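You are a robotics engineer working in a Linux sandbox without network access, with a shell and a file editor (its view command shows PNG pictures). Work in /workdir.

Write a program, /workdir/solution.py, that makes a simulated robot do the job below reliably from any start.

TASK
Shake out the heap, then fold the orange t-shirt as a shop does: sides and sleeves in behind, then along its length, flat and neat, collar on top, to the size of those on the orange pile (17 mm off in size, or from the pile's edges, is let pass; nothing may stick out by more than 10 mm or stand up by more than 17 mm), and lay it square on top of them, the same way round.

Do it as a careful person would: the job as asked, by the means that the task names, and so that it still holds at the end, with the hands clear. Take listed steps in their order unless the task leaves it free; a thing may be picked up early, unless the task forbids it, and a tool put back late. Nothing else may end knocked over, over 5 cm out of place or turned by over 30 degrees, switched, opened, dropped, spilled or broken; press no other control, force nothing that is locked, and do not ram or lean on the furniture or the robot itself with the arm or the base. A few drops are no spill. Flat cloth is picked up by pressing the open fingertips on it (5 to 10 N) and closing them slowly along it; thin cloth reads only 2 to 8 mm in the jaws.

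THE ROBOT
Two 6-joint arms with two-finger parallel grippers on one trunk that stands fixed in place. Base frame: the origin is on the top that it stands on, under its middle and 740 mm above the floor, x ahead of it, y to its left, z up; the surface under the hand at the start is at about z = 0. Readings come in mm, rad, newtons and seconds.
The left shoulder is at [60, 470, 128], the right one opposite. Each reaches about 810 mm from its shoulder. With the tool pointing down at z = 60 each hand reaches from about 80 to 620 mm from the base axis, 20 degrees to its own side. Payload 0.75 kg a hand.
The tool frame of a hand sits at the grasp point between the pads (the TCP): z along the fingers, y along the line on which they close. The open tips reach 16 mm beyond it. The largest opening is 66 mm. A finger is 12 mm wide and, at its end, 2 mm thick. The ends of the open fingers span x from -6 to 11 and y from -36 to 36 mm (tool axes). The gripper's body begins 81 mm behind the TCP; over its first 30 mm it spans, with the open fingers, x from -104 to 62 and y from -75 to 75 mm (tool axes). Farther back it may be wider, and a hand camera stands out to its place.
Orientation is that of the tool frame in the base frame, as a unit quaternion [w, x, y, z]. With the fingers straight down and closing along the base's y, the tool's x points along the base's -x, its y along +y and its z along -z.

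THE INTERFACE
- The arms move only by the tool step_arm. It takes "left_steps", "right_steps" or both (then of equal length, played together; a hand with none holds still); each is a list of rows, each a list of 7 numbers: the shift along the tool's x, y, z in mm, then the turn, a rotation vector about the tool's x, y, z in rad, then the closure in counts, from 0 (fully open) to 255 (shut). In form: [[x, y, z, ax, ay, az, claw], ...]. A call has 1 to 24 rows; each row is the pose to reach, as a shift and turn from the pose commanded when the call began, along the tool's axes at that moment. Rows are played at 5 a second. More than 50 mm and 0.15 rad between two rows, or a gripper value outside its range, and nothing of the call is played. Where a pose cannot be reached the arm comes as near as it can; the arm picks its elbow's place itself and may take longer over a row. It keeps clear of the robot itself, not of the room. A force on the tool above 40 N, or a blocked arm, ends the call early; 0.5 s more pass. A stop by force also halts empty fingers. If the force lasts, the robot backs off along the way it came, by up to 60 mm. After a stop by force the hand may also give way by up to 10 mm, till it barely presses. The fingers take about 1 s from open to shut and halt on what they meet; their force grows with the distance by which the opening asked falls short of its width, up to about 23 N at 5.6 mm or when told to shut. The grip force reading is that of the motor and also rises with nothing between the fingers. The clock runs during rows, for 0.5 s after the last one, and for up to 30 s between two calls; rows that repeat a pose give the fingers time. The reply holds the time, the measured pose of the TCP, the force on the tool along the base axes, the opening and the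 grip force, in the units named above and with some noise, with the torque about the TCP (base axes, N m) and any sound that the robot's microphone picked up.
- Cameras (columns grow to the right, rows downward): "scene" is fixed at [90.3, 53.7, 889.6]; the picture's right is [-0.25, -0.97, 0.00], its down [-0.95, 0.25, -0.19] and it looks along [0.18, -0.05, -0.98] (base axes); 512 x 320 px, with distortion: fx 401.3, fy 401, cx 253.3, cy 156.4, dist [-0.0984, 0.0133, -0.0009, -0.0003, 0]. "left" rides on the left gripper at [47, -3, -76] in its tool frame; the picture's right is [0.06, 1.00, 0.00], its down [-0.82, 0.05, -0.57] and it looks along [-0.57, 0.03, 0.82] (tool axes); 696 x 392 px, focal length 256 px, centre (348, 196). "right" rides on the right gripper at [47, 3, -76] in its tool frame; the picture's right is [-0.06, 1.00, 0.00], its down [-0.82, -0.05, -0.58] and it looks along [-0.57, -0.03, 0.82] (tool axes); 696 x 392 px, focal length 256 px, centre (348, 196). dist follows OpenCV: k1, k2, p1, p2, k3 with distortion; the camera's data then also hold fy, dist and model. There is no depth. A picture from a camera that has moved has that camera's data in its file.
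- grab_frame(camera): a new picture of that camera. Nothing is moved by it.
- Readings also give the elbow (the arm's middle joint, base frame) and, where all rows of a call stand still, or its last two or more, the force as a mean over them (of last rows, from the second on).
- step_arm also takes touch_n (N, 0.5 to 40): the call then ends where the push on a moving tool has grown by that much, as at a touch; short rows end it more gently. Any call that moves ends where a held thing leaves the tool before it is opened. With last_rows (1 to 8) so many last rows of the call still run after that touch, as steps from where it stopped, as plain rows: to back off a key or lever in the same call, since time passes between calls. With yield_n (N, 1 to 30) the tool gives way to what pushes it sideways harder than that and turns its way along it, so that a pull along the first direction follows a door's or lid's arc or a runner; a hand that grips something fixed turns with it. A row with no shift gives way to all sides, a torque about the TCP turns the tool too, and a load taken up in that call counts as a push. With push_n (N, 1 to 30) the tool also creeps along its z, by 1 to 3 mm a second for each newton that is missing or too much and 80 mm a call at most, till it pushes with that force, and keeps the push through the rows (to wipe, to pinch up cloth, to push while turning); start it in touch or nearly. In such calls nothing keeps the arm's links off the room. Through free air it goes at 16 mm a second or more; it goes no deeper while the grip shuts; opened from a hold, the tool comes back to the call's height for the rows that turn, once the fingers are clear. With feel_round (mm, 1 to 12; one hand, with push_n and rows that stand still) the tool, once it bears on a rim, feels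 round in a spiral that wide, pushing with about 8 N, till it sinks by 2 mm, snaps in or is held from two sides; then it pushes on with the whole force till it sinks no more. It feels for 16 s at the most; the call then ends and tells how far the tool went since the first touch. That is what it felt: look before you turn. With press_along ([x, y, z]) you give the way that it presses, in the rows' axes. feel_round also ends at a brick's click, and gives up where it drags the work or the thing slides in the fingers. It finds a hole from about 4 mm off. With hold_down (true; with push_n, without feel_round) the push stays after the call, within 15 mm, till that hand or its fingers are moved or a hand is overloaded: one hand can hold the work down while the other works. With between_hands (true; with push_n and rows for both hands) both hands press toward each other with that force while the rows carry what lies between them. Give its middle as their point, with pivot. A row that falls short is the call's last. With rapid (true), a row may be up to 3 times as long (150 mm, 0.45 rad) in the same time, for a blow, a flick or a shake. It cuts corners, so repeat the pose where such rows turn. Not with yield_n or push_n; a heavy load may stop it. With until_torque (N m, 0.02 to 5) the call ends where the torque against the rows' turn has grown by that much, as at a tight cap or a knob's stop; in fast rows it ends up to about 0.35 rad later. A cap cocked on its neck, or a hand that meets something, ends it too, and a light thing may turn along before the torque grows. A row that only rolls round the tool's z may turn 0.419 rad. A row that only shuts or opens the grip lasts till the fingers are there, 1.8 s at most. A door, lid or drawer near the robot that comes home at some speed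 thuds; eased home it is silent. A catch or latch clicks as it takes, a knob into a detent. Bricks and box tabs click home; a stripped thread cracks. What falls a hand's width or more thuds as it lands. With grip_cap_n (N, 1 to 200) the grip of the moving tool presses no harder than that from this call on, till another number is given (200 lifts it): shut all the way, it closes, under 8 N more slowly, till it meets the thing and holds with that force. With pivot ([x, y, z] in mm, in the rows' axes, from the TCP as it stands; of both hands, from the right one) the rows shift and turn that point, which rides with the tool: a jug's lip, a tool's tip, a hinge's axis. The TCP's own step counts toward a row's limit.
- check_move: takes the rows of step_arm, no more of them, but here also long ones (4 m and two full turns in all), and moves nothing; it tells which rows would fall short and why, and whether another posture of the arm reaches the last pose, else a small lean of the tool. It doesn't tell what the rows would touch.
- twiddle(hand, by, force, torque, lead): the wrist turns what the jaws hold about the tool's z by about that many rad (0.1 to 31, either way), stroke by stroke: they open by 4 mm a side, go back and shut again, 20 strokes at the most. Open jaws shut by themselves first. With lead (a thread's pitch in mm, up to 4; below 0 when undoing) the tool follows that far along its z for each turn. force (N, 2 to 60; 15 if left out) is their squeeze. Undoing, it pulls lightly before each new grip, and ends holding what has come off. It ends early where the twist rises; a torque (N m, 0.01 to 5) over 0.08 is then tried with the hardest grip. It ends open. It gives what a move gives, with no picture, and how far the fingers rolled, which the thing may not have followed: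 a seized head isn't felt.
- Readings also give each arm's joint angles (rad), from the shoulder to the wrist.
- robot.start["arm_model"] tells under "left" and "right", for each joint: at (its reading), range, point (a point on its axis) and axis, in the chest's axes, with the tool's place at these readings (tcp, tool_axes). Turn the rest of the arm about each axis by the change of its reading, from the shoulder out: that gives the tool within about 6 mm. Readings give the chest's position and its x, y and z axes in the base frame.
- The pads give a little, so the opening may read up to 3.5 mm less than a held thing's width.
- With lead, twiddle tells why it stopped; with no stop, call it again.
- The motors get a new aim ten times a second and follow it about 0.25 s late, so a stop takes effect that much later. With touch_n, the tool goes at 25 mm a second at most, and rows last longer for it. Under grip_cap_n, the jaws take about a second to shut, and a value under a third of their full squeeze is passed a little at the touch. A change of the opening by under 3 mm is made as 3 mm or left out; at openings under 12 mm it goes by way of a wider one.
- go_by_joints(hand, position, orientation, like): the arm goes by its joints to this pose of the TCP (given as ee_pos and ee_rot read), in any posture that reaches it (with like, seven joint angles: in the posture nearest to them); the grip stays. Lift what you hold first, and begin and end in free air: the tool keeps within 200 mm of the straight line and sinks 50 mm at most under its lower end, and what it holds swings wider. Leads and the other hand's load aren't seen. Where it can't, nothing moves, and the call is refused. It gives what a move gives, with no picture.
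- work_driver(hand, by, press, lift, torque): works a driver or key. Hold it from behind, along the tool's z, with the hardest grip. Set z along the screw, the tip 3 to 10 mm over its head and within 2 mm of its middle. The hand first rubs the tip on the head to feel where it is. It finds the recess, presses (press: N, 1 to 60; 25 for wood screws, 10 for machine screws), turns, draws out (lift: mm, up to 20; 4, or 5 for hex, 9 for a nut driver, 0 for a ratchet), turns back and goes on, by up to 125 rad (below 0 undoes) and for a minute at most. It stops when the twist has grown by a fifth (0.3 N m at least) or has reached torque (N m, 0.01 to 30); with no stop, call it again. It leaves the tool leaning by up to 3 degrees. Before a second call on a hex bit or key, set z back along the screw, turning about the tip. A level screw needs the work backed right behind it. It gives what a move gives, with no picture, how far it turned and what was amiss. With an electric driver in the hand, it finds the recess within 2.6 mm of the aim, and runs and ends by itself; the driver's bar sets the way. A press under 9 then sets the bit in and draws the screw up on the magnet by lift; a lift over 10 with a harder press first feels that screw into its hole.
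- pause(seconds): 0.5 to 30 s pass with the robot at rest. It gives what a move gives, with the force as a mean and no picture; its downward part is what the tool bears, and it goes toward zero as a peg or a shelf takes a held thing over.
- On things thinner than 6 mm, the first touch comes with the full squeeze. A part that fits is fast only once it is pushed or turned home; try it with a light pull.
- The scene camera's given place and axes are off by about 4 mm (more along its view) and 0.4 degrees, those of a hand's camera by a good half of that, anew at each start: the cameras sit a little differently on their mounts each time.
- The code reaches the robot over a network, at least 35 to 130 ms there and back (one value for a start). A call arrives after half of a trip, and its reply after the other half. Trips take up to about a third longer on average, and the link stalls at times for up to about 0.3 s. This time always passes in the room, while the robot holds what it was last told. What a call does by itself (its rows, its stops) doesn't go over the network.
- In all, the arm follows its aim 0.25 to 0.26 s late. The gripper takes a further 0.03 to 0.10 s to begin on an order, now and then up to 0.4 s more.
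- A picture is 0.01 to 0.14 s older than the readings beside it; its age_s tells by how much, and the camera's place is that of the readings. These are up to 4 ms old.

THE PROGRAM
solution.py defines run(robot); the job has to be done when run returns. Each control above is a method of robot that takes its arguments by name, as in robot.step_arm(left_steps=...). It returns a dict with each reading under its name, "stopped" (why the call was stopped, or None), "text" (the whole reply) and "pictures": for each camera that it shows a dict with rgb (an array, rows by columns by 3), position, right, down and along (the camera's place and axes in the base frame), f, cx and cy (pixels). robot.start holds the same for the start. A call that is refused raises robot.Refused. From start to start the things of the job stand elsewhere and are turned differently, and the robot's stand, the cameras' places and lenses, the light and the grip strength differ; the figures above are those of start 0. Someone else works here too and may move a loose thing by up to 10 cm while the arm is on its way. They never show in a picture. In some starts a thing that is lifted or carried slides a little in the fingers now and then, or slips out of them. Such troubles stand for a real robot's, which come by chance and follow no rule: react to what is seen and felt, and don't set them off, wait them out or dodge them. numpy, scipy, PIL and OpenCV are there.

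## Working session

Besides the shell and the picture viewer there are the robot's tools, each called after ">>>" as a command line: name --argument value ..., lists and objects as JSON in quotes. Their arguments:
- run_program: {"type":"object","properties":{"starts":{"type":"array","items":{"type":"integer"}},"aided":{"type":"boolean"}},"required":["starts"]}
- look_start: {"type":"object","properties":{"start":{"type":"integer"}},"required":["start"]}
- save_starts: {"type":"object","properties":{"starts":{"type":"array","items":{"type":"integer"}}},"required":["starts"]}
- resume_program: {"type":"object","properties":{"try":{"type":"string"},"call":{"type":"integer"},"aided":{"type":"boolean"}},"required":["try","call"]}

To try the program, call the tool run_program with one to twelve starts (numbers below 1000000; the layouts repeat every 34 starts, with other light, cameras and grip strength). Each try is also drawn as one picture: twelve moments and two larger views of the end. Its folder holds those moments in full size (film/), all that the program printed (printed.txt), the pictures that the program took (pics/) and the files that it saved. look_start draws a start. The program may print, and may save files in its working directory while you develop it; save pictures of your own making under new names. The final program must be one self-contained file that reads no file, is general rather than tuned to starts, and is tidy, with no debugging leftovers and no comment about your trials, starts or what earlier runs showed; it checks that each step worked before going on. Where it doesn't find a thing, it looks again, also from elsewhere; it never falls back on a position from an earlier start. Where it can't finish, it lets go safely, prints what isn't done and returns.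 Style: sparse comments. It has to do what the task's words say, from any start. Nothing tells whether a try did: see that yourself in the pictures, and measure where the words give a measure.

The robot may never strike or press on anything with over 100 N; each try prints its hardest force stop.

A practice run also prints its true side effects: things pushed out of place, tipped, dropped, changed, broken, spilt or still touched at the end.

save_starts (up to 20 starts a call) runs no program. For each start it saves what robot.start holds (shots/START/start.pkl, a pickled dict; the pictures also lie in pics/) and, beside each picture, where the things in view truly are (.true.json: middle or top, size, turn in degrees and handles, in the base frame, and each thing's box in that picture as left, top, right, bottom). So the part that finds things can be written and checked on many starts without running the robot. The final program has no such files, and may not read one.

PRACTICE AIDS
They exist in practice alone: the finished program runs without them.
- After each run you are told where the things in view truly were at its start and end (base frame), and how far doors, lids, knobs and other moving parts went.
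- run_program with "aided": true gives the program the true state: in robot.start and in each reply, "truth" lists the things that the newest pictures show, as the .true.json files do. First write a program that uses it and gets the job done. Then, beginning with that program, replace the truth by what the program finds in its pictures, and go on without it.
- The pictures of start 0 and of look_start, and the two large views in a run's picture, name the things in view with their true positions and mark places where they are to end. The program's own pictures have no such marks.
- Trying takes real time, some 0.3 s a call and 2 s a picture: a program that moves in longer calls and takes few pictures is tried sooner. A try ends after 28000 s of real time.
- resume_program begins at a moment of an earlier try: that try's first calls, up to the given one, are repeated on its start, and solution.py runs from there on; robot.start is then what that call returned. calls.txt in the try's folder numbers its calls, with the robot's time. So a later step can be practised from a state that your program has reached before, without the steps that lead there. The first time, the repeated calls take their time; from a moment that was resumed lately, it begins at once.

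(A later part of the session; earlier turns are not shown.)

```bash
cd /workdir; python3 - <<'E'
import cv2,glob,numpy as np
ims=[]
for s in (748,751,754,757,760,769,781):
    f=sorted(glob.glob(f'runs/039_start{s}/pics/*.png'))[-1]
    im=cv2.imread(f); cv2.putText(im,str(s),(10,30),0,1,(0,255,255),2); ims.append(im)
ims.append(np.zeros_like(ims[0]))
cv2.imwrite('/tmp/m1.png',np.vstack([np.hstack(ims[i:i+2]) for i in (0,2)]))
cv2.imwrite('/tmp/m2.png',np.vstack([np.hstack(ims[i:i+2]) for i in (4,6)]))
E
sed -n 968,1470p solution.py
```

```text
class Job(Hands):
    """The steps of the task. Left and right are swapped if need be, so that the pile always lies to the left."""

    def __init__(self, robot):
        super().__init__(robot)
        self.handled, self.laid = False, False
        self.scene = self.from_above = self.shaken_at = self.spread_at = self.folded_at = None

    def overhead(self, h, point):
        """A picture from the hand's camera, held over a point with the fingers swung out of its view."""
        yaw, pitch, z = (a.ravel() for a in np.meshgrid(np.arange(-2.4, 1.3, 0.3), (-0.8, -0.6, -0.4), (380, 420, 460)))
        R, out = tool(yaw * SIDE[h], pitch), point - SHOULDER[h][:2]
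        point = point - unit(out) * max(norm(out) - 500, 0)
        tips = np.column_stack([np.tile(point, (len(z), 1)), z]) - R @ EYE
        P = self.room.best({h: (tips, R, 40 * (pitch + 0.8) + 0.1 * (460 - z) + 4 * abs(yaw + 0.9))}, via=())[h].but(grip=OPEN)
        self.travel({h: P}, {h: P, "n": 2})
        return Picture(self.picture(h))

    def survey(self):
        self.park()
        pictures = [] if self.scene else [Picture(self.picture("scene"))]
        pile = spot_pile(pictures)
        for x, h in itertools.product((120, 330), HANDS):
            if not pile:
                pictures.append(self.overhead(h, vec(x, 230 * SIDE[h])))
                self.park()
                pile = spot_pile(pictures)
        if seen(pile, "the pile").origin[1] < 0:
            self.mirror()
            pile = Frame(pile.origin * (1, -1), -pile.yaw)
        self.scene = Picture(self.picture("scene"))
        self.room.limit, self.room.wall = find_limit(self.scene) or find_limit(self.overhead("right", vec(420, -150))) or (560, True)
        self.find_pile(pile)

    def find_pile(self, guess):
        """Finds the pile from above with a hand's camera and, where it shows, in the scene camera's picture."""
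        self.park()
        above = self.overhead("left", guess.origin)
        pile = seen(spot_pile([above]), "the pile")
        if self.room.pile:
            pile = fit_pile(above, Frame(pile.origin, guess.yaw + wrap(4 * (pile.yaw - guess.yaw)) / 4))[0]
        else:
            pile = toward_collar(above, fit_pile(above, pile)[0])
        self.room.pile, self.from_above = pile, (guess.origin, pile)
        self.park()
        self.scene = Picture(self.picture("scene"))
        fitted, share = fit_pile(self.scene, pile)
        if share > 0.3 and norm(fitted.origin - pile.origin) < 60:
            self.room.pile = fitted

    def check_pile(self, picture):
        """Finds the pile anew unless this scene picture shows it where it was."""
        fitted, share = fit_pile(picture, self.room.pile)
        if share < 0.3 or norm(fitted.origin - self.room.pile.origin) > 4 or abs(fitted.yaw - self.room.pile.yaw) > 0.03:
            self.find_pile(self.room.pile)

    def cost(self, F, cloth, *pairs, weight=1.0):
        """How badly the frames F suit cloth at these (s, t) and these pairs of ways, given in their axes."""
        room, total = self.room, 0
        for s, t in cloth:
            P = F.at(s, t)
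            total += 0.5 * (15 - room.free(P)).clip(0) + 0.5 * (12 - room.off_board(P)).clip(0)
            total += 6 * (1 - np.mean([self.scene.at(P + by, 0, "seen") for by in (30 * X, -30 * X, 30 * Y, -30 * Y)], 0))
        for pair in pairs:
            ways = {h: w.ways(3, 5, 1) if isinstance(w, Site) else w for h, w in pair.items()}
            total += weight * room.strain(ways, F, via=()).min((-1, -2))
        return total

    def plan(self):
        """Chooses where the shirt is laid down after each of its three hangs."""
        def across(lean, *tips):
            return {h: leanings(vec(*tip), swung(tool(-SIDE[h] * math.pi / 2, 0.3), X, lean)) for h, tip in zip(HANDS, tips)}

        far_half = [HEM, CUFF, SEAM, COLLAR, ARMPIT, NAPE, (CUFF + SEAM) / 2, (SEAM + COLLAR) / 2, vec(280, 0)]
        line = line_sites(vec(91, 0), vec(91, 412), Y)
        hem = heading(0.34)
        self.shaken_at = self.room.place(lambda F: self.cost(
            F, [(105, 20), (160, 90), (40, 90), (0, -10), (230, 160), (-176, 140)], across(0, (248, 230, 160), (248, -230, 160)),
            {"left": Site(vec(45, 90), hem, 1), "right": Site(vec(135, -165), hem, 1)}) + 0.15 * self.cost(F, [(-200, 250), (200, 250)]), vec(215, -150), 0.3)
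        self.spread_at = self.room.place(lambda F: self.cost(
            F, far_half + [(345, -150), (395, -58), (450, 91), (-30, 140), (60, -130), (300, -215)], line, {"right": Site(vec(136, 0), Y, 1)})
            + np.interp(norm(F.at(0, -136) - SHOULDER["left"][:2]), (750, 810, 1000), (0, 6, 160)) + 0.5 * (52 - F.at(0, -136)[:, 0]).clip(0)
            + 0.4 * (norm(F.at(480, 136) - SHOULDER["right"][:2]) - 700).clip(0), vec(270, -340), -0.1)
        self.folded_at = self.room.place(lambda F: self.cost(
            F, far_half + [(s, -92) for s in (-30, 100, 330, 415, 450)] + [(450, 75), (450, 0)], flap_sites(vec(154, 17), CUFF[::-1], X),
            across(0.4, (-92, 430, 12), (-92, -15, 12))) + self.cost(
            F, [], across(0.6, (245, 400, 350), (245, 15, 350)), line, weight=0.2) + self.third_costs(F.moved(0, -6, 0.1), (150, 210)).min(0)
            + 300 * (abs(F.yaw - 0.17) - 0.22).clip(0) + 0.8 * (125 - norm(F.at(423, -115))).clip(0) + 0.3 * self.room.beyond(F.at(0, 270)).clip(0),
            vec(270, -350), 0.1)

    def third_costs(self, F, drags):
        """How badly a strip at F suits the third fold and the grip that follows, by how far it is first drawn along."""
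        shoulders, corners = shoulder_sites((vec(75, 423), vec(-75, 423)), Y), corner_sites(Frame((0, 185), math.pi), self.far)

        def held(s, z):
            return {h: leanings(vec(site.edge[0], s, z), edge_tool(-math.pi / 2, site.facing, 0, site.pitch), 0.3, 0.9) for h, site in shoulders.items()}

        shy = np.interp(self.room.limit, (500, 530), (0.7, 1.8))
        return self.cost(F, [], shoulders) + np.array([
            0.08 * drag + self.cost(F.moved(drag), [(190, t) for t in (-92, 0, 92)] + [(215, 0)], held(-20, 20), corners)
            + self.cost(F.moved(drag), [], held(365, 110), weight=0.5) + shy * (98 - norm(F.at(drag + 205, -120))).clip(0) for drag in drags])

    def glance(self, z=4.0):
        """The map of cloth 2 z thick, from the scene camera."""
        return Map([Picture(self.picture("scene"))], z, z / 2 if z > 4 else 0, self.room.pile)

    def look(self, z=4.0, hands=HANDS):
        """The map and outline of the shirt; a hand's camera adds what the scene camera cannot show."""
        if self.now["time"] > PATIENCE + 200:
            raise Failed("the time is up")
        self.park(hands)
        view = self.glance(z)
        outline = view.outline(vec(280, -80), 480)
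        for h in hands[::-1]:
            if outline is None:
                hidden = vec(330, 150 * SIDE[h])[None]
            else:
                hidden = outline[~np.all([view.shows(outline + 9 * d) for d in (X, Y, -X, -Y)], 0)]
            if outline is None or (len(hidden) > 25 and len(hands) == 2):
                point = hidden[len(hidden) // 2]
                h = "left" if point[1] > 0 else "right"
                view.add(self.overhead(h, np.minimum(point, (self.room.limit - 110, 999))), point)
                outline = view.outline(vec(280, -80), 480)
        return view, seen(outline, "the shirt")

    def shake_out(self, view, sites):
        """Lifts the shirt at these two sites, shakes it and lays it down with what hung lowest toward the robot."""
        self.grab(view, sites, 70)
        F, apart = self.shaken_at, max(norm(self.span()) - 15, 190)

        def pair(centre, z):
            return {h: self.aim(h, xyz(centre + SIDE[h] * apart / 2 * F.u, z), tool(F.yaw - 1.5 * SIDE[h], 0.6)) for h in HANDS}

        middle, top = np.mean([self.tip(h)[:2] for h in HANDS], 0), F.at(34, 103)
        forward = np.clip(200 - middle[0], 0, 150) * X
        self.move({h: self.aim(h, self.cmd[h].tip + xyz(forward, 60), self.cmd[h].R) for h in HANDS},
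                  pair((middle + forward + top) / 2, 260), pair(top, 410))
        apart = self.stretch(460, 14 if self.handled else 50)
        self.handled = True
        self.shake((0, 0, -70), (0, 0, 0), (0, 0, -70))
        self.move(*[pair(F.at(0, t), z) for t, z in ((-15, 350), (-5, 315), (136, 216), (248, 160), (240, 90))])
        self.let_go(HANDS)

    def draw_out(self, h):
        """Lifts the shirt with the hand that holds it and lays it down drawn out along the table."""
        F, P, self.handled = self.shaken_at, self.cmd[h], True
        self.move(*[{h: self.room.clear(h, Pose(xyz(P.tip, z), P.R))} for z in np.linspace(P.tip[2], 440, 4)[1:]])
        self.laid, self.room.top = False, PILE_TOP
        stations = np.linspace(-30, 200, 3) if h == "left" else np.linspace(170, -230, 3)
        over, *down = ({h: self.room.clear(h, Pose(xyz(F.at(stations[k], 130), z), tool(F.yaw - SIDE[h], 0.5)))}
                       for k, z in ((0, 440), (0, 320), (1, 170), (2, 80)))
        self.travel(over, *down)
        self.let_go([h])

    def take_hem(self, view, corners, inward):
        corners = sorted(corners, key=lambda p: 0.6 * p[0] - p[1])
        across = unit(corners[0] - corners[1])
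        self.grab(view, {h: Site(seen(view.rim(p - 22 * SIDE[h] * across + 30 * inward, -inward, 70), "a corner of the hem"),
                                 inward, np.sign(across @ left_of(inward))) for h, p in zip(HANDS, corners)}, 40)

    def open_up(self):
        """Shakes the shirt out, by other ends each time, until its hem lies free; then spreads it out by that."""
        shaken = False
        for _ in range(9):
            view, outline = self.look(4 if shaken else 8)
            hem = shaken and find_hem(view, outline)
            if hem:
                self.take_hem(view, *hem)
                return self.spread()
            lowest = outline[self.shaken_at.of(outline)[1].argmin()]
            ends = (lowest, outline[norm(outline - lowest).argmax()]) if shaken else farthest_ends(outline)
            sites = end_sites(view, ends)
            ways = {h: s.ways() for h, s in sites.items()}
            shaken = norm(ends[0] - ends[1]) > 225 and self.room.strain(ways).min() < 90
            if shaken:
                self.shake_out(view, sites)
            else:
                h, end = min(itertools.product(HANDS, HANDS), key=lambda o: self.room.strain({o[0]: ways[o[1]]}).min() + 10 * SIDE[o[0]])
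                self.park()
                self.grab(view, {h: sites[end]}, 70)
                self.draw_out(h)
        raise Failed("the shirt's hem does not come to lie free")

    def spread(self):
        """Shakes the shirt, held by its hem, and lays it out with the collar toward the pile."""
        F, span = self.spread_at, -self.span()[:2]
        apart, end = min(norm(span), 264) + 12, self.room.limit - (45 if self.room.wall else -20)

        def hang(far, z, yaw, lean=0.3):
            # Where the left hand cannot follow, the hem turns round the right one.
            far = np.minimum(far, (end, 999))
            for yaw in yaw - np.arange(0, 1.2, 0.05):
                near = far - apart * heading(yaw)
                if norm(xyz(near, z) - SHOULDER["left"]) < 765 and self.room.free(near) > 20:
                    break
            return {h: self.aim(h, xyz(p, z), edge_tool(yaw + math.pi / 2, 1, lean, 0.3)) for h, p in zip(HANDS, (near, far))}

        start = max(s for s in range(300, 521, 10) if s == 300 or norm(xyz(np.minimum(F.at(s, 136), (end, 999)), 455) - SHOULDER["right"]) < 775)
        top = F.at(start - 130, 136)
        self.move(hang((self.tip("right")[:2] + top) / 2, 260, (angle_of(span) + F.yaw - 0.2) / 2), hang(top, 505, F.yaw - 0.2, 0.5))
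        self.shake(*[xyz(k * 45 * F.u, -10) for k in (-1, 1, -1, 1)], *[(0, 0, z) for z in (0, -80, 0, -80)])
        self.move(hang(F.at(start, 136), 465, F.yaw, 0.5),
                  *[hang(F.at(start * (1 - k**0.85), 136), 450 - 436 * k, F.yaw, 0.5 - 0.3 * k) for k in np.linspace(0.1, 1, 7)])
        self.release({"left": -F.v, "right": -F.u}, 26)

    def flat_shirt(self, guess):
        """Looks at the shirt laid out. Gives its map, outline, frame, the collar's far point and how well the far half fits."""
        view, outline = self.look()
        F, fit = fit_shirt(view, guess)
        if fit < 0.7:
            raise Failed("the shirt does not lie spread out")
        return view, outline, F, collar_point(outline, F, 52), fit

    def fold_line(self, view, outline, F, collar):
        """The ends of the line of the first fold, at the hem and on the shoulder."""
        side, out = seen(view.edge(F.at(90, 100), F.v, 65, 110), "the shirt's side")
        hem = seen(view.rim(side - 61 * out, -left_of(out), 160), "the hem")
        shoulder = outline[F.of(outline)[1] > F.of(collar)[1] + 15]
        return hem, shoulder[np.argmin(abs(norm(shoulder - collar) - 46))]

    def turn_over(self, view, hem, seam):
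        """Lifts the shirt by the line of the first fold and lays it on its other face, the side and sleeve on top."""
        u = unit(seam - hem)
        grips = self.grab(view, line_sites(hem, seam, u), 40)
        # A slack line leaves wrinkles, so it is drawn out to its full length.
        cloth = min(norm(seam - hem) + 25, FOLD_LINE) - sum(depth for _, depth in grips.values())
        F, apart = self.folded_at, max(norm(self.span()), cloth + (self.offset["left"] - self.offset["right"]) @ u + 10)

        def line(t, z, lean):
            return {h: self.aim(h, xyz(F.at(15 + apart * (h == "left"), t), z), swung(tool(F.yaw - SIDE[h] * math.pi / 2, 0.3), F.v, lean)) for h in HANDS}

        far = 320
        while far > 150 and any(self.room.beyond(F.at(s, far)) > 0 or norm(xyz(F.at(s, far), 340) - SHOULDER[h]) > 790 for h, s in zip(HANDS, (400, 0))):
            far -= 5
        self.move(line(100, 385, 0.1))
        self.shake((0, 0, -70), (0, 0, 0), (0, 0, -70))
        self.move(line(far, 385, 0.5))
        self.move(*[line(far - (far + 77) * k**0.85, 350 - 324 * k, 0.5) for k in (0, *np.linspace(0, 1, 13))], rapid=True)
        self.settle({h: xyz(self.cmd[h].tip[:2] - 15 * F.v, 9) for h in HANDS})
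        self.release({h: SIDE[h] * F.u for h in HANDS}, 34)

    def first_fold(self):
        """Turns the shirt over until it lies flat and face down with its near side folded in."""
        view, outline, F, collar, fit = self.flat_shirt(self.spread_at)
        face_up = neckline(view, collar, F) > 0.02
        for _ in range(6):
            hem, seam = self.fold_line(view, outline, F, collar)
            self.turn_over(view, hem, seam)
            view, outline, F, collar, fit = self.flat_shirt(self.folded_at)
            # The sleeve folded in may hide the neckline, so what showed before the turn counts as well.
            face_up = not face_up or neckline(view, collar, F) > 0.04
            smooth = fit > 0.72 and cv2.contourArea(outline.astype(np.float32)) > 98000 and F.of(outline)[1].max() > 205
            if smooth and not face_up and norm(hem - seam) > 385:
                return view, outline
        raise Failed("the shirt does not come to lie flat and face down")

    def second_fold(self, view, outline):
        """Folds the far side and sleeve in. Gives a frame on the middle line of the strip."""
        near, out = seen(view.edge(self.folded_at.at(205, -30), -self.folded_at.v, 160, 130), "the first fold")
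        F = Frame(near, angle_of(-out))
        s, t = F.of(outline)
        cuff = outline[np.argmax(t * (s > 30))]
        if F.of(cuff)[1] < 255:
            raise Failed("the far sleeve does not lie out")
        hem = seen(view.edge(F.at(-100, 190), -F.u, 30, 170), "the hem")
        side = seen(view.edge(hem[0] + 60 * F.u, F.v, 45, 130), "the shirt's side")
        cuff = seen(view.rim(cuff - 10 * F.u - 60 * F.v, F.v, 80), "the cuff")
        sites = flap_sites(meet(hem, side) + 17 * F.u, cuff - 2 * F.v, F.v)
        grips, starts, ends = self.grab(view, sites, 25), {}, {}
        for h, flat, down in (("right", 242, 0), ("left", 320, 12)):
            # Cloth that lies in a pleat is drawn out first.
            (edge, depth), t = grips[h], F.of(sites[h].edge)[1]
            pleat = max(flat - t, 0)
            starts[h] = edge + (pleat - depth) * F.v
            ends[h] = edge - (2 * (t - WIDTH) + pleat - BEND) * F.v - down * F.u

        def arc(h, a):
            z = 16 + 10 * a / math.pi + 0.8 * (norm(ends[h] - starts[h]) / 2 - 10) * math.sin(a)
            tip = xyz(starts[h] + (ends[h] - starts[h]) * (1 - math.cos(a)) / 2, z)
            tip[0] = min(tip[0], self.room.limit - 45 if self.room.wall else 999)
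            return self.aim(h, tip, edge_tool(F.yaw + math.pi, -SIDE[h], 0.15 - 0.7 * a / math.pi, 0.1))

        self.move(*[{h: arc(h, a) for h in HANDS} for a in np.linspace(0.06, 0.93, 8) * math.pi])
        self.settle({"right": xyz(ends["right"], 12), "left": xyz(ends["left"], 22)})
        self.release({h: -F.v for h in HANDS}, 32, 30)
        return Frame(F.at(0, WIDTH / 2), F.yaw)

    def measure(self, F, half, z, lengths):
        """Looks at the folded shirt round F. Gives its map, a frame in the middle of the end away from the collar, and its length."""
        view, outline = self.look(z)
        far, near = (seen(view.edge(F.origin, k * F.v, half, 150), "a side of the shirt") for k in (1, -1))
        middle = (far[0] + near[0]) / 2, unit(far[1] - near[1])
        end = seen(view.edge(middle[0], -left_of(middle[1]), 60, 300), "the end of the shirt")
        F = Frame(meet(end, middle), angle_of(middle[1]))
        (s, t), width = F.of(outline), (far[0] - near[0]) @ F.v
        if not lengths[0] < s.max() < lengths[1] or not 160 < width < 208 or abs(t).max() > width / 2 + (25 if half > 100 else 14):
            raise Failed("the shirt is not folded neatly")
        return view, F, s.max()

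    def third_fold(self, F):
        """Draws the strip along by its shoulders and rolls them over onto the hem. Gives a frame in the middle, u toward the collar."""
        view, F, length = self.measure(F, 150, 7, (400, 465))
        drags = np.arange(110, 271, 20)
        drag = drags[self.third_costs(Frame(F.origin[None], vec(F.yaw)), drags).argmin()]
        inside = [seen(view.rim(F.at(length - 44, 0), k * F.v), "a shoulder") - k * 17 * F.v for k in (1, -1)]
        sites = shoulder_sites([seen(view.rim(p - 15 * F.u, F.u), "a shoulder") for p in inside], F.u)
        held = {h: F.of(edge - depth * F.u - self.offset[h]) for h, (edge, depth) in self.grab(view, sites).items()}
        grip = np.mean([s for s, _ in held.values()])

        def tips(G, s, z, over=1.0):
            return {h: xyz(G.at(s + (m - grip) * (1 - 2 * over), t + 4 * np.sign(t)) + self.offset[h], z) for h, (m, t) in held.items()}

        def shoulders(G, s, z, over=1.0):
            return {h: self.aim(h, p, edge_tool(G.yaw - math.pi / 2, sites[h].facing, 0.2 - 0.8 * over, sites[h].pitch))
                    for h, p in tips(G, s, z, over).items()}

        self.move(shoulders(F, grip + 5, 80, 0), shoulders(F, grip + 45, 115, 0), shoulders(F, grip - 28 + drag, 115, 0))
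        G = follow(view, self.glance(7), F, F.moved(drag), -40, 190, (30, 25, 20))
        # The shoulders stay low, so that the sleeves never hang free and swing out.
        fold, low = length - LENGTH - BEND, 120
        end = 2 * fold - grip + 41
        self.move(shoulders(G, grip - 100, low, 0.3), shoulders(G, grip - 160, low, 0.7), shoulders(G, grip - 210, low))
        self.move(*[shoulders(G, s, low) for s in (end + 130, end + 0.55 * low)])
        self.move(shoulders(G, end + 0.25 * low, 0.58 * low), shoulders(G, end + 3, 28))
        self.settle(tips(G, end, 20))
        self.release({h: -G.u for h in HANDS}, 28, 36)
        return G.moved(fold - LENGTH / 2, 0, math.pi)

    def place(self, length):
        """The frame of a folded shirt that lies square on the pile."""
        return Frame(self.room.pile.at(0, 5 - length / 2), self.room.pile.yaw - math.pi / 2)

    @property
    def far(self):
        """The side of a shirt on the pile, +1 or -1 along its frame's v, that is the left hand's."""
        return 1 if self.place(LENGTH).v[1] > 0 else -1

    def last_stop(self, home):
        """The frame nearest to `home` to which the right hand can go along, and how far in from the side the left one grips.

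        The frame allows for the turn that the left hand's pull then gives."""
        d, slant, inset = (a.ravel() for a in np.meshgrid(np.arange(0, 200, 10.0), (0.66, 0.5, 0.33, 0), (32, 58)))
        grip = WIDTH / 2 - inset
        turn = 0.005 * d * (grip / 70 - slant)
        stops = home.moved(d * np.cos(slant), self.far * (grip - d * np.sin(slant)), self.far * turn.clip(0, 0.35)).moved(0, -self.far * grip)
        ways = carrying(corner_sites(Frame((0, 0), 0), self.far), PILE_TOP + 22, 0.1, 0.7)["right"]
        margin = np.minimum(*(self.room.margin("right", *stops.moved(0, -self.far * t).ways(ways)[:2]).max(-1) for t in (0, 14)))
        k = np.argmin(d + 2.5 * inset + 200 * abs(turn) + 1500 * (turn - 0.18).clip(0) + 4 * short_of(margin, 6))
        return Frame(stops.origin[k], stops.yaw[k]), inset[k]

    def raised(self, F):
        """From 0 to 1: how far the fold of a towed shirt is lifted from the table to pass over the pile."""
        beside = np.min([-depth_in(F.at(0, t), self.room.pile.origin, self.room.pile.yaw, FOLDED) for t in (-85, 0, 85)], 0)
        return np.interp(beside, (30, 90), (1, 0))

    def plan_tow(self, F, goal):
        """The frames by which the shirt is towed: a curve, then a straight run."""
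        room, offsets = self.room, np.arange(-240, 241, 60)
        run, lead, axle, *via = (a.ravel() for a in np.meshgrid((25, 50, 75, 125, 200), (60, 140), (AXLE, 0.6 * AXLE), offsets, offsets))
        via = np.column_stack(via)
        path = route(F, goal.moved(run), via, lead, axle, 20)
        turn, step = wrap(np.diff(path.yaw, axis=0)), norm(np.diff(path.at(AXLE, 0), axis=0))
        left = run + np.cumsum(step[::-1], 0)[::-1]
        cost = 0.02 * left[0] + (abs(turn) * (8 + 15 * self.raised(path)[1:] + 50 * np.exp(-left / 155)) + 800 * turn**2 / (step + 40 * abs(turn))).sum(0)
        sides = np.array([path.at(s, t) for s in (0, 200) for t in (-95, 95)])
        askew = (room.off_board(sides[2:]) < 0).mean(0) * abs(wrap(path.yaw - goal.yaw))
        cost += 1.5 * (-room.free(sides, 75)).clip(0).max((0, 1)) + 60 * askew.max(0) + 0.6 * (AXLE - axle)
        roll = wrap(angle_of(-self.far * path.v) - angle_of(path.at(0, 70 * self.far) - SHOULDER["left"][:2]))
        cost += 300 * (abs(roll).max(0) - 2.6).clip(0)
        hands = carrying(corner_sites(Frame((0, 0), 0), self.far), 70, 0.4, 0.8)
        strain = room.strain(hands, Frame(path.origin[2::2], path.yaw[2::2]), ()).min((-1, -2))
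        k = np.argmin(cost + 0.7 * strain.max(0) + 0.7 * strain.mean(0))
        return [F] + spaced(route(F, goal.moved(run[k]), via[k], lead[k], axle[k])) + [goal.moved(s) for s in range(run[k] - 25, -1, -25)]

    def take_stack(self, view, F, inset):
        """Grips the two ends of the fold. Gives the grips' sites and, by hand, their places in the shirt's frame."""
        sides = [F.of(seen(view.edge(F.at(32, 0), k * F.v, 16, 150), "a side of the shirt")[0])[1] for k in (1, -1)]
        sites = corner_sites(F.moved(0, np.mean(sides)), self.far, sides[0] - sides[1], inset)
        for site in sites.values():
            site.edge = seen(view.rim(site.edge + 25 * site.inward, -site.inward, 60), "a corner of the shirt")
        held = {h: vec(*F.of(edge + depth * sites[h].inward - self.offset[h])) for h, (edge, depth) in self.grab(view, sites, 25).items()}
        return sites, {h: p + (0, 2 * np.sign(p[1])) for h, p in held.items()}

    def tow(self, F):
        """Draws the folded shirt by its fold up onto the pile from the collar's end, steering it square by sight."""
        view, F, length = self.measure(F, 60, 12, (200, 248))
        self.check_pile(view.pictures[0])
        # A towed shirt comes to lie a little less turned than it is seen.
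        home = self.place(length).moved(0, 0, 0.02)
        stop, inset = self.last_stop(home)
        frames = self.plan_tow(F, stop)
        sites, held = self.take_stack(view, F, inset)
        axes, sag, fix = {h: spin("ZY", -F.yaw, 0) @ self.cmd[h].R for h in HANDS}, {h: 0.0 for h in HANDS}, vec(0, 0, 0)
        self.room.top = PILE_TOP + 25

        def poses(G, z):
            return {h: self.aim(h, xyz(G.moved(*fix).at(*p) + self.offset[h], z + sag[h]), spin("ZY", G.yaw, 0) @ axes[h]) for h, p in held.items()}

        def draw(way, heights):
            self.move(*map(poses, way, heights))
            for h in held:
                sag[h] = np.clip(sag[h] + heights[-1] - self.tip(h)[2], -10, 40)

        def steer(G, last):
            # The lifted fold draws the rest along, and so shows farther ahead than it comes to lie.
            found = follow(view, Overlay(Picture(self.picture("scene")), view.pictures[0], self.room.surface), F, G.moved(-14), 40, length + 30, (10, 9, 25))
            miss = np.clip(vec(*G.of(found.at(14, 0)), wrap(found.yaw - G.yaw)), (-25, -25, -0.18), (25, 25, 0.18))
            fix[:] = np.clip(fix - (0.5 * miss[0], 0.8 * miss[1], fix[2] / 2 if last else 0.8 * miss[2]), (-35, -35, -0.25), (35, 35, 0.25))

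        def land():
            self.settle({h: xyz(self.tip(h), PILE_TOP + 19) for h in held})
            self.brace(held)

        lifted = np.maximum.accumulate([self.raised(G) for G in frames])
        heights, n = np.interp(lifted, (0, 1), (35, PILE_TOP + 34)), len(frames)
        heights[-3:] -= (3, 6, 9)
        looks = [k for k in (n - 5, n - 3, n - 2) if k > 0]
        pauses = sorted({0, int(lifted.argmax()), *looks, n - 1})
        for a, b in zip([-1] + pauses, pauses):
            draw(frames[a + 1:b + 1], heights[a + 1:b + 1])
            self.laid = b in looks and home.of(frames[b].origin)[0] < 80
            if b in looks:
                steer(frames[b], b == n - 2)
        self.laid = True
        land()
        self.release({"right": -turned(sites["right"].inward, stop.yaw - F.yaw)}, 36, 30)
        rest = norm(stop.origin - home.origin)
        if rest > 1:
            del held["right"]
            way = [Frame(stop.origin + k * (home.origin - stop.origin), stop.yaw + k * (home.yaw - stop.yaw))
                   for k in np.linspace(0, 1, 3 + int(rest / 20))[1:]]
            draw(way[:-1], [PILE_TOP + 26] * (len(way) - 1))
            self.park(["right"])
            steer(way[-2], True)
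            draw([home.moved(-min(rest / 8, 8))] * 2, [PILE_TOP + 26] * 2)
            land()
        self.release({"left": -home.u}, 36, 30)

    def inspect(self):
        """Checks from above that the shirt keeps to the pile's edges, and lies flat and square with its collar on top."""
        self.park()
        point, pile = self.from_above
        picture = self.overhead("left", point)
        self.park()
        outline = seen(Map([picture], PILE_TOP + 12).outline(pile.origin, 380), "the pile")
        over = [((outline - pile.at(0, 5)) @ d).max() - size / 2 for d, size in zip((pile.u, pile.v, -pile.u, -pile.v), (*FOLDED[::-1],) * 2)]
        if max(over) > 16.5 or over[0] + over[2] > 24:
            raise Failed(f"the shirt stands {max(over):.0f} mm out over the pile")
        if roughness(picture, pile) > 0.03:
            raise Failed("the shirt does not lie flat")
        # A doubtful lie is done again only while there is time to spare.
        s, t = seen(find_collar(picture, pile), "the collar")
        if abs(s + 8) > (26 if self.now["time"] < PATIENCE / 2 else 38) or not 24 < t < 72:
            raise Failed("the collar does not lie over that of the pile")

    def take_off(self):
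        """Lifts the shirt off the pile by a side and lays it back on the table."""
        pile = self.room.pile
        along = pile.v * np.sign(pile.v[0])
        sites = [Site(pile.at(s, 0), along, depth=0, width=58, z=PILE_TOP + 22, skew=0.4) for s in (-48, 48)]
        self.grab(None, {"left": min(sites, key=lambda s: self.room.strain({"left": s.ways()}).min())}, 60, 8)
        self.draw_out("left")

    def put_down(self):
        """Lays down whatever the hands hold and clears them away."""
        keep = [h for h in HANDS if h in self.holding and self.opening(h) >= EMPTY][:1]
        others, self.holding = [h for h in HANDS if h not in keep], set(keep)
        with contextlib.suppress(Failed, self.robot.Refused):
            self.let_go(others)
            self.park(others)
            for h in keep:
                self.draw_out(h)
        with contextlib.suppress(Failed, self.robot.Refused):
            if self.holding:
                self.let_go(keep)
            self.park()

    def attempt(self):
        """Folds the shirt from however it lies and lays it on the pile."""
        if self.laid:
            self.take_off()
        if self.handled:
            self.park()
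            self.check_pile(Picture(self.picture("scene")))
        self.plan()
        self.open_up()
        self.tow(self.third_fold(self.second_fold(*self.first_fold())))
        self.inspect()


def run(robot):
    job = Job(robot)
    for _ in range(12):
        try:
            if not job.room.pile:
                job.survey()
            return job.attempt()
        except (Failed, ValueError, robot.Refused) as trouble:
            print(f"Trouble: {trouble}.")
            job.put_down()
        if job.now["time"] > PATIENCE:
            break
    print("Not done: the shirt does not lie neatly folded and square on the pile.")
```

View /tmp/m1.png

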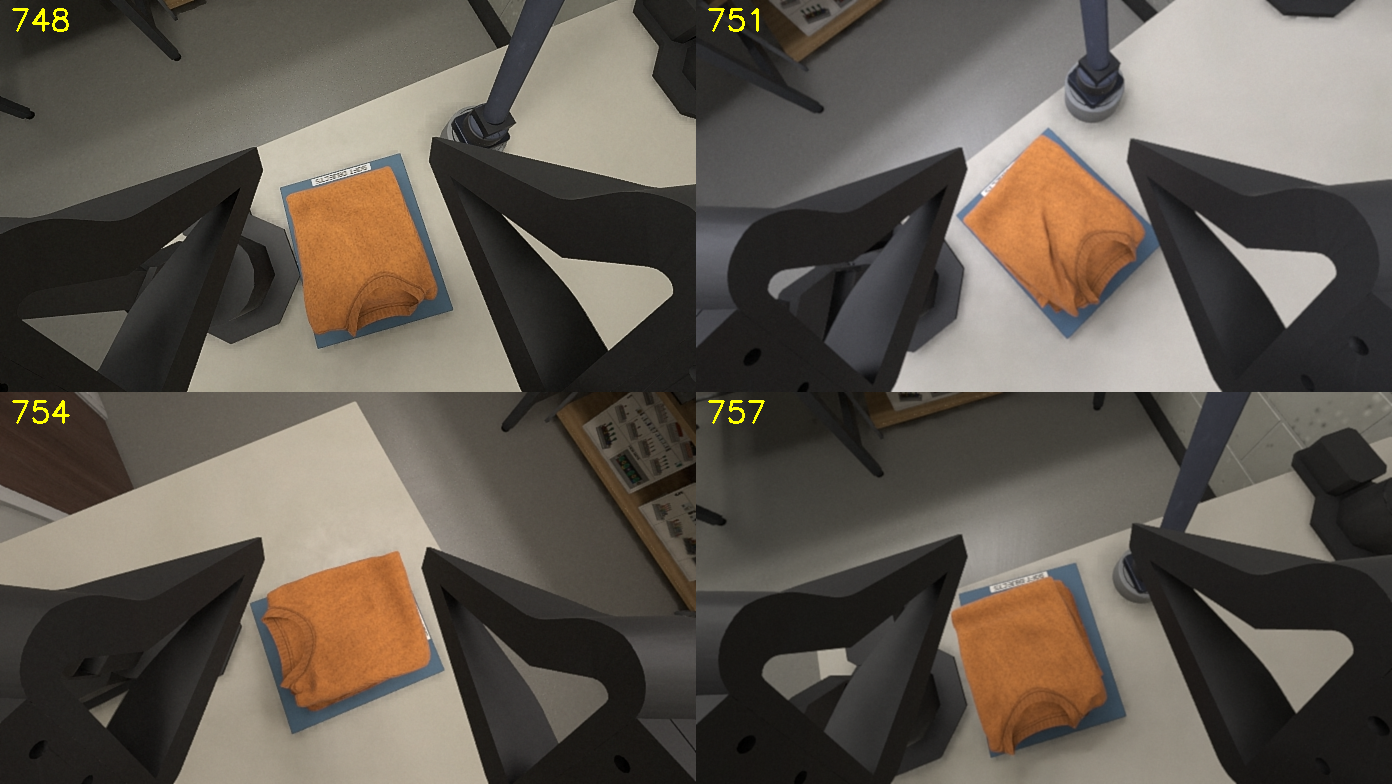

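View /tmp/m2.png

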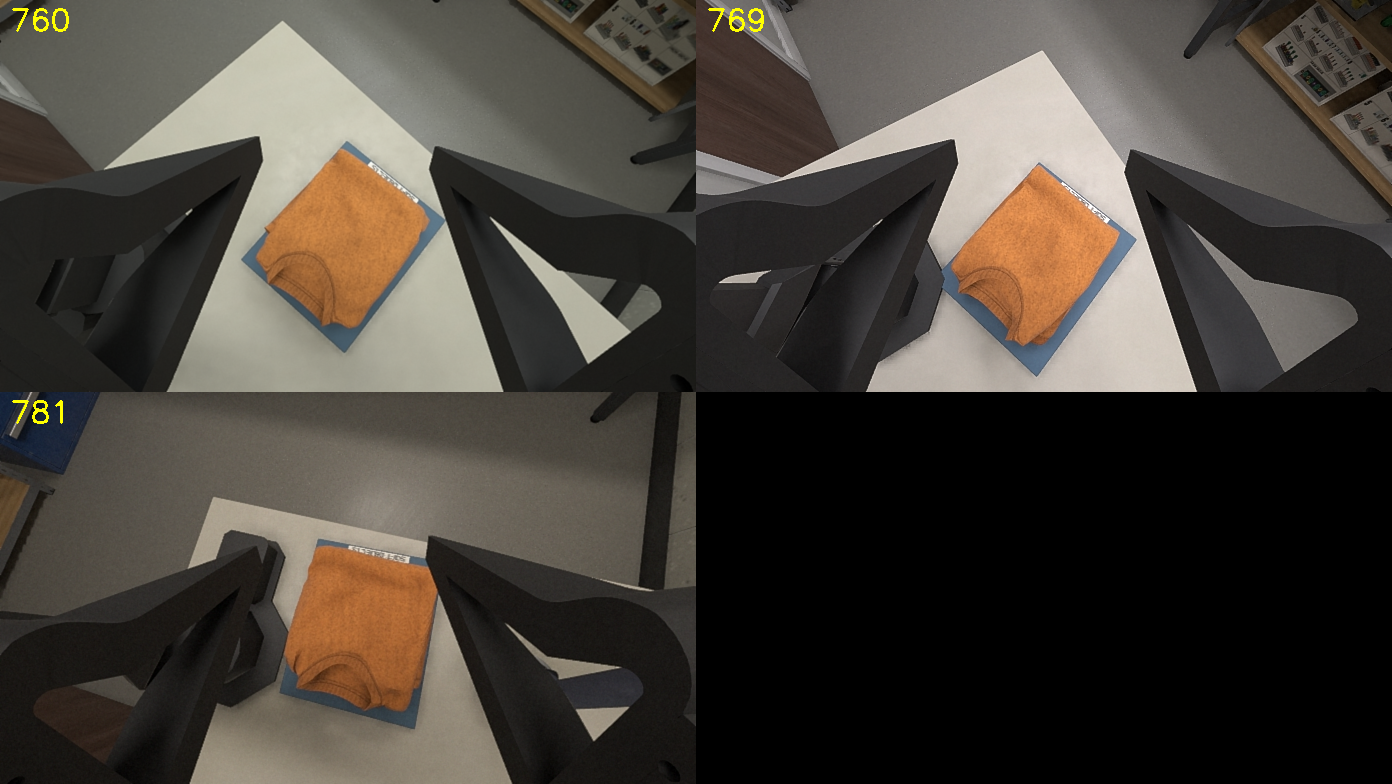

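```bash
cd /workdir; for s in 763 766 772 775 778; do echo "== $s"; cat runs/039_start$s/printed.txt; done; sed -n 470,522p solution.py; sed -n 908,917p solution.py; python3 - <<'E'
import cv2,glob,numpy as np,re
for s in (766,772,778):
    fs=sorted(glob.glob(f'runs/039_start{s}/pics/*scene.png'))
    print(s,len(fs))
    fs=fs[-24:]
    ims=[]
    for f in fs:
        im=cv2.resize(cv2.imread(f),(320,200)); cv2.putText(im,f.split('/')[-1][:3],(5,15),0,0.5,(0,255,255),1); ims.append(im)
    while len(ims)%4: ims.append(np.zeros_like(ims[0]))
    cv2.imwrite(f'/tmp/h{s}.png',np.vstack([np.hstack(ims[i:i+4]) for i in range(0,len(ims),4)]))
E
```

```text
== 763
Trouble: the shirt slipped out of a hand.
Trouble: the shirt does not lie spread out.
Trouble: the shirt stands 51 mm out over the pile.
Not done: the shirt does not lie neatly folded and square on the pile.
== 766
Trouble: the shirt does not lie spread out.
Trouble: the shirt slipped out of a hand.
Trouble: the shirt's hem does not come to lie free.
Not done: the shirt does not lie neatly folded and square on the pile.
== 772
Trouble: the shirt is not folded neatly.
Trouble: the shirt's hem does not come to lie free.
Trouble: the shirt does not lie spread out.
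Not done: the shirt does not lie neatly folded and square on the pile.
== 775
Trouble: the shirt stands 17 mm out over the pile.
Trouble: a corner of the hem is not to be seen.
Trouble: the shirt stands 31 mm out over the pile.
Not done: the shirt does not lie neatly folded and square on the pile.
== 778
Trouble: the shirt stands 35 mm out over the pile.
Trouble: the shirt's hem does not come to lie free.
Not done: the shirt does not lie neatly folded and square on the pile.
def farthest_ends(outline):
    hull = cv2.convexHull(outline.astype(np.float32))[:, 0].astype(float)
    i, j = np.unravel_index(norm(hull[:, None] - hull).argmax(), (len(hull),) * 2)
    return hull[i], hull[j]


def corner(view, tip, radius=32):
    """The middle of the cloth round a corner of its outline."""
    P = patch(tip, radius)
    P = P[(view.at(P) > 0) & (norm(P - tip) < radius)]
    return P.mean(0) if len(P) else tip


def fit_shirt(view, guess):
    """The frame (origin in the middle of the hem) that fits the shirt's far half, and how well, up to 1."""
    line = np.array([(0, 0), HEM, ARMPIT, CUFF_LOW, CUFF, SEAM, COLLAR])
    marks, signs = [], []
    for a, b, weight in zip(line, line[1:], (0.7, 1, 0.3, 0.3, 0.5, 1)):
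        along = a + np.arange(0, 1, 6 / norm(b - a))[:, None] * (b - a)
        for off in (-26, -14, -5, 5, 14, 26):
            marks.append(along + off * left_of(unit(b - a)))
            signs.append(np.full(len(along), -weight * np.sign(off)))
    marks, signs = np.concatenate(marks), np.concatenate(signs)
    middle = guess.at(200, 120)

    def frame(x):
        return Frame(middle + x[:2] + turned(guess.origin - middle, x[2] / 200), guess.yaw + x[2] / 200)

    def score(x):
        return view.at(frame(x).at(*marks.T)) @ signs / abs(signs).sum()

    starts = sorted(itertools.product(range(-100, 101, 25), range(-100, 101, 25), range(-120, 121, 30)), key=lambda x: -score(vec(*x)))
    x, fit = max((climb(score, x, (10, 10, 10), 4) for x in starts[:4]), key=lambda o: o[1])
    return frame(x), fit


def find_hem(view, outline):
    """The two corners of the hem and the way from it into the shirt; None unless it lies free."""
    hull, found = cv2.approxPolyDP(cv2.convexHull(outline.astype(np.float32)), 3, True)[:, 0].astype(float), []
    for a, b in itertools.permutations(hull, 2):
        F = Frame((a + b) / 2, angle_of(b - a))
        if not 260 < norm(b - a) < 340 or F.of(outline)[0].min() < -40:
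            continue
        hem = view.edge(F.at(45, 0), -F.u, 125, 80)
        sides = [view.edge(F.at(36, k * 110), k * F.v, 20, 80) for k in (-1, 1)]
        if hem and all(sides) and max(abs(side[1] @ hem[1]) for side in sides) < 0.5:
            corners = [meet(hem, side) for side in sides]
            gaps = [norm(outline - p).min() for p in (*corners, *np.linspace(*corners, 7))]
            found.append((max(gaps) + abs(norm(corners[0] - corners[1]) - 2 * HEM[1]) / 2, corners, -hem[1]))
    flaw, corners, inward = min(found, key=lambda o: o[0], default=(99, None, None))
    return (corners, inward) if flaw < 20.5 else None


def end_sites(view, ends):
    """The grips at two ends of a heap."""
    ends, sites = sorted(ends, key=lambda p: 0.2 * p[0] - p[1]), {}
    for h, p, q in zip(HANDS, ends, ends[::-1]):
        middle = corner(view, p)
        inward = unit(unit(middle - p) + unit(q - p))
        sites[h] = Site(middle - 18 * inward, inward, pitch=0.3, depth=18, skew=0.7)
    return sites


766 32
772 29
778 26
```

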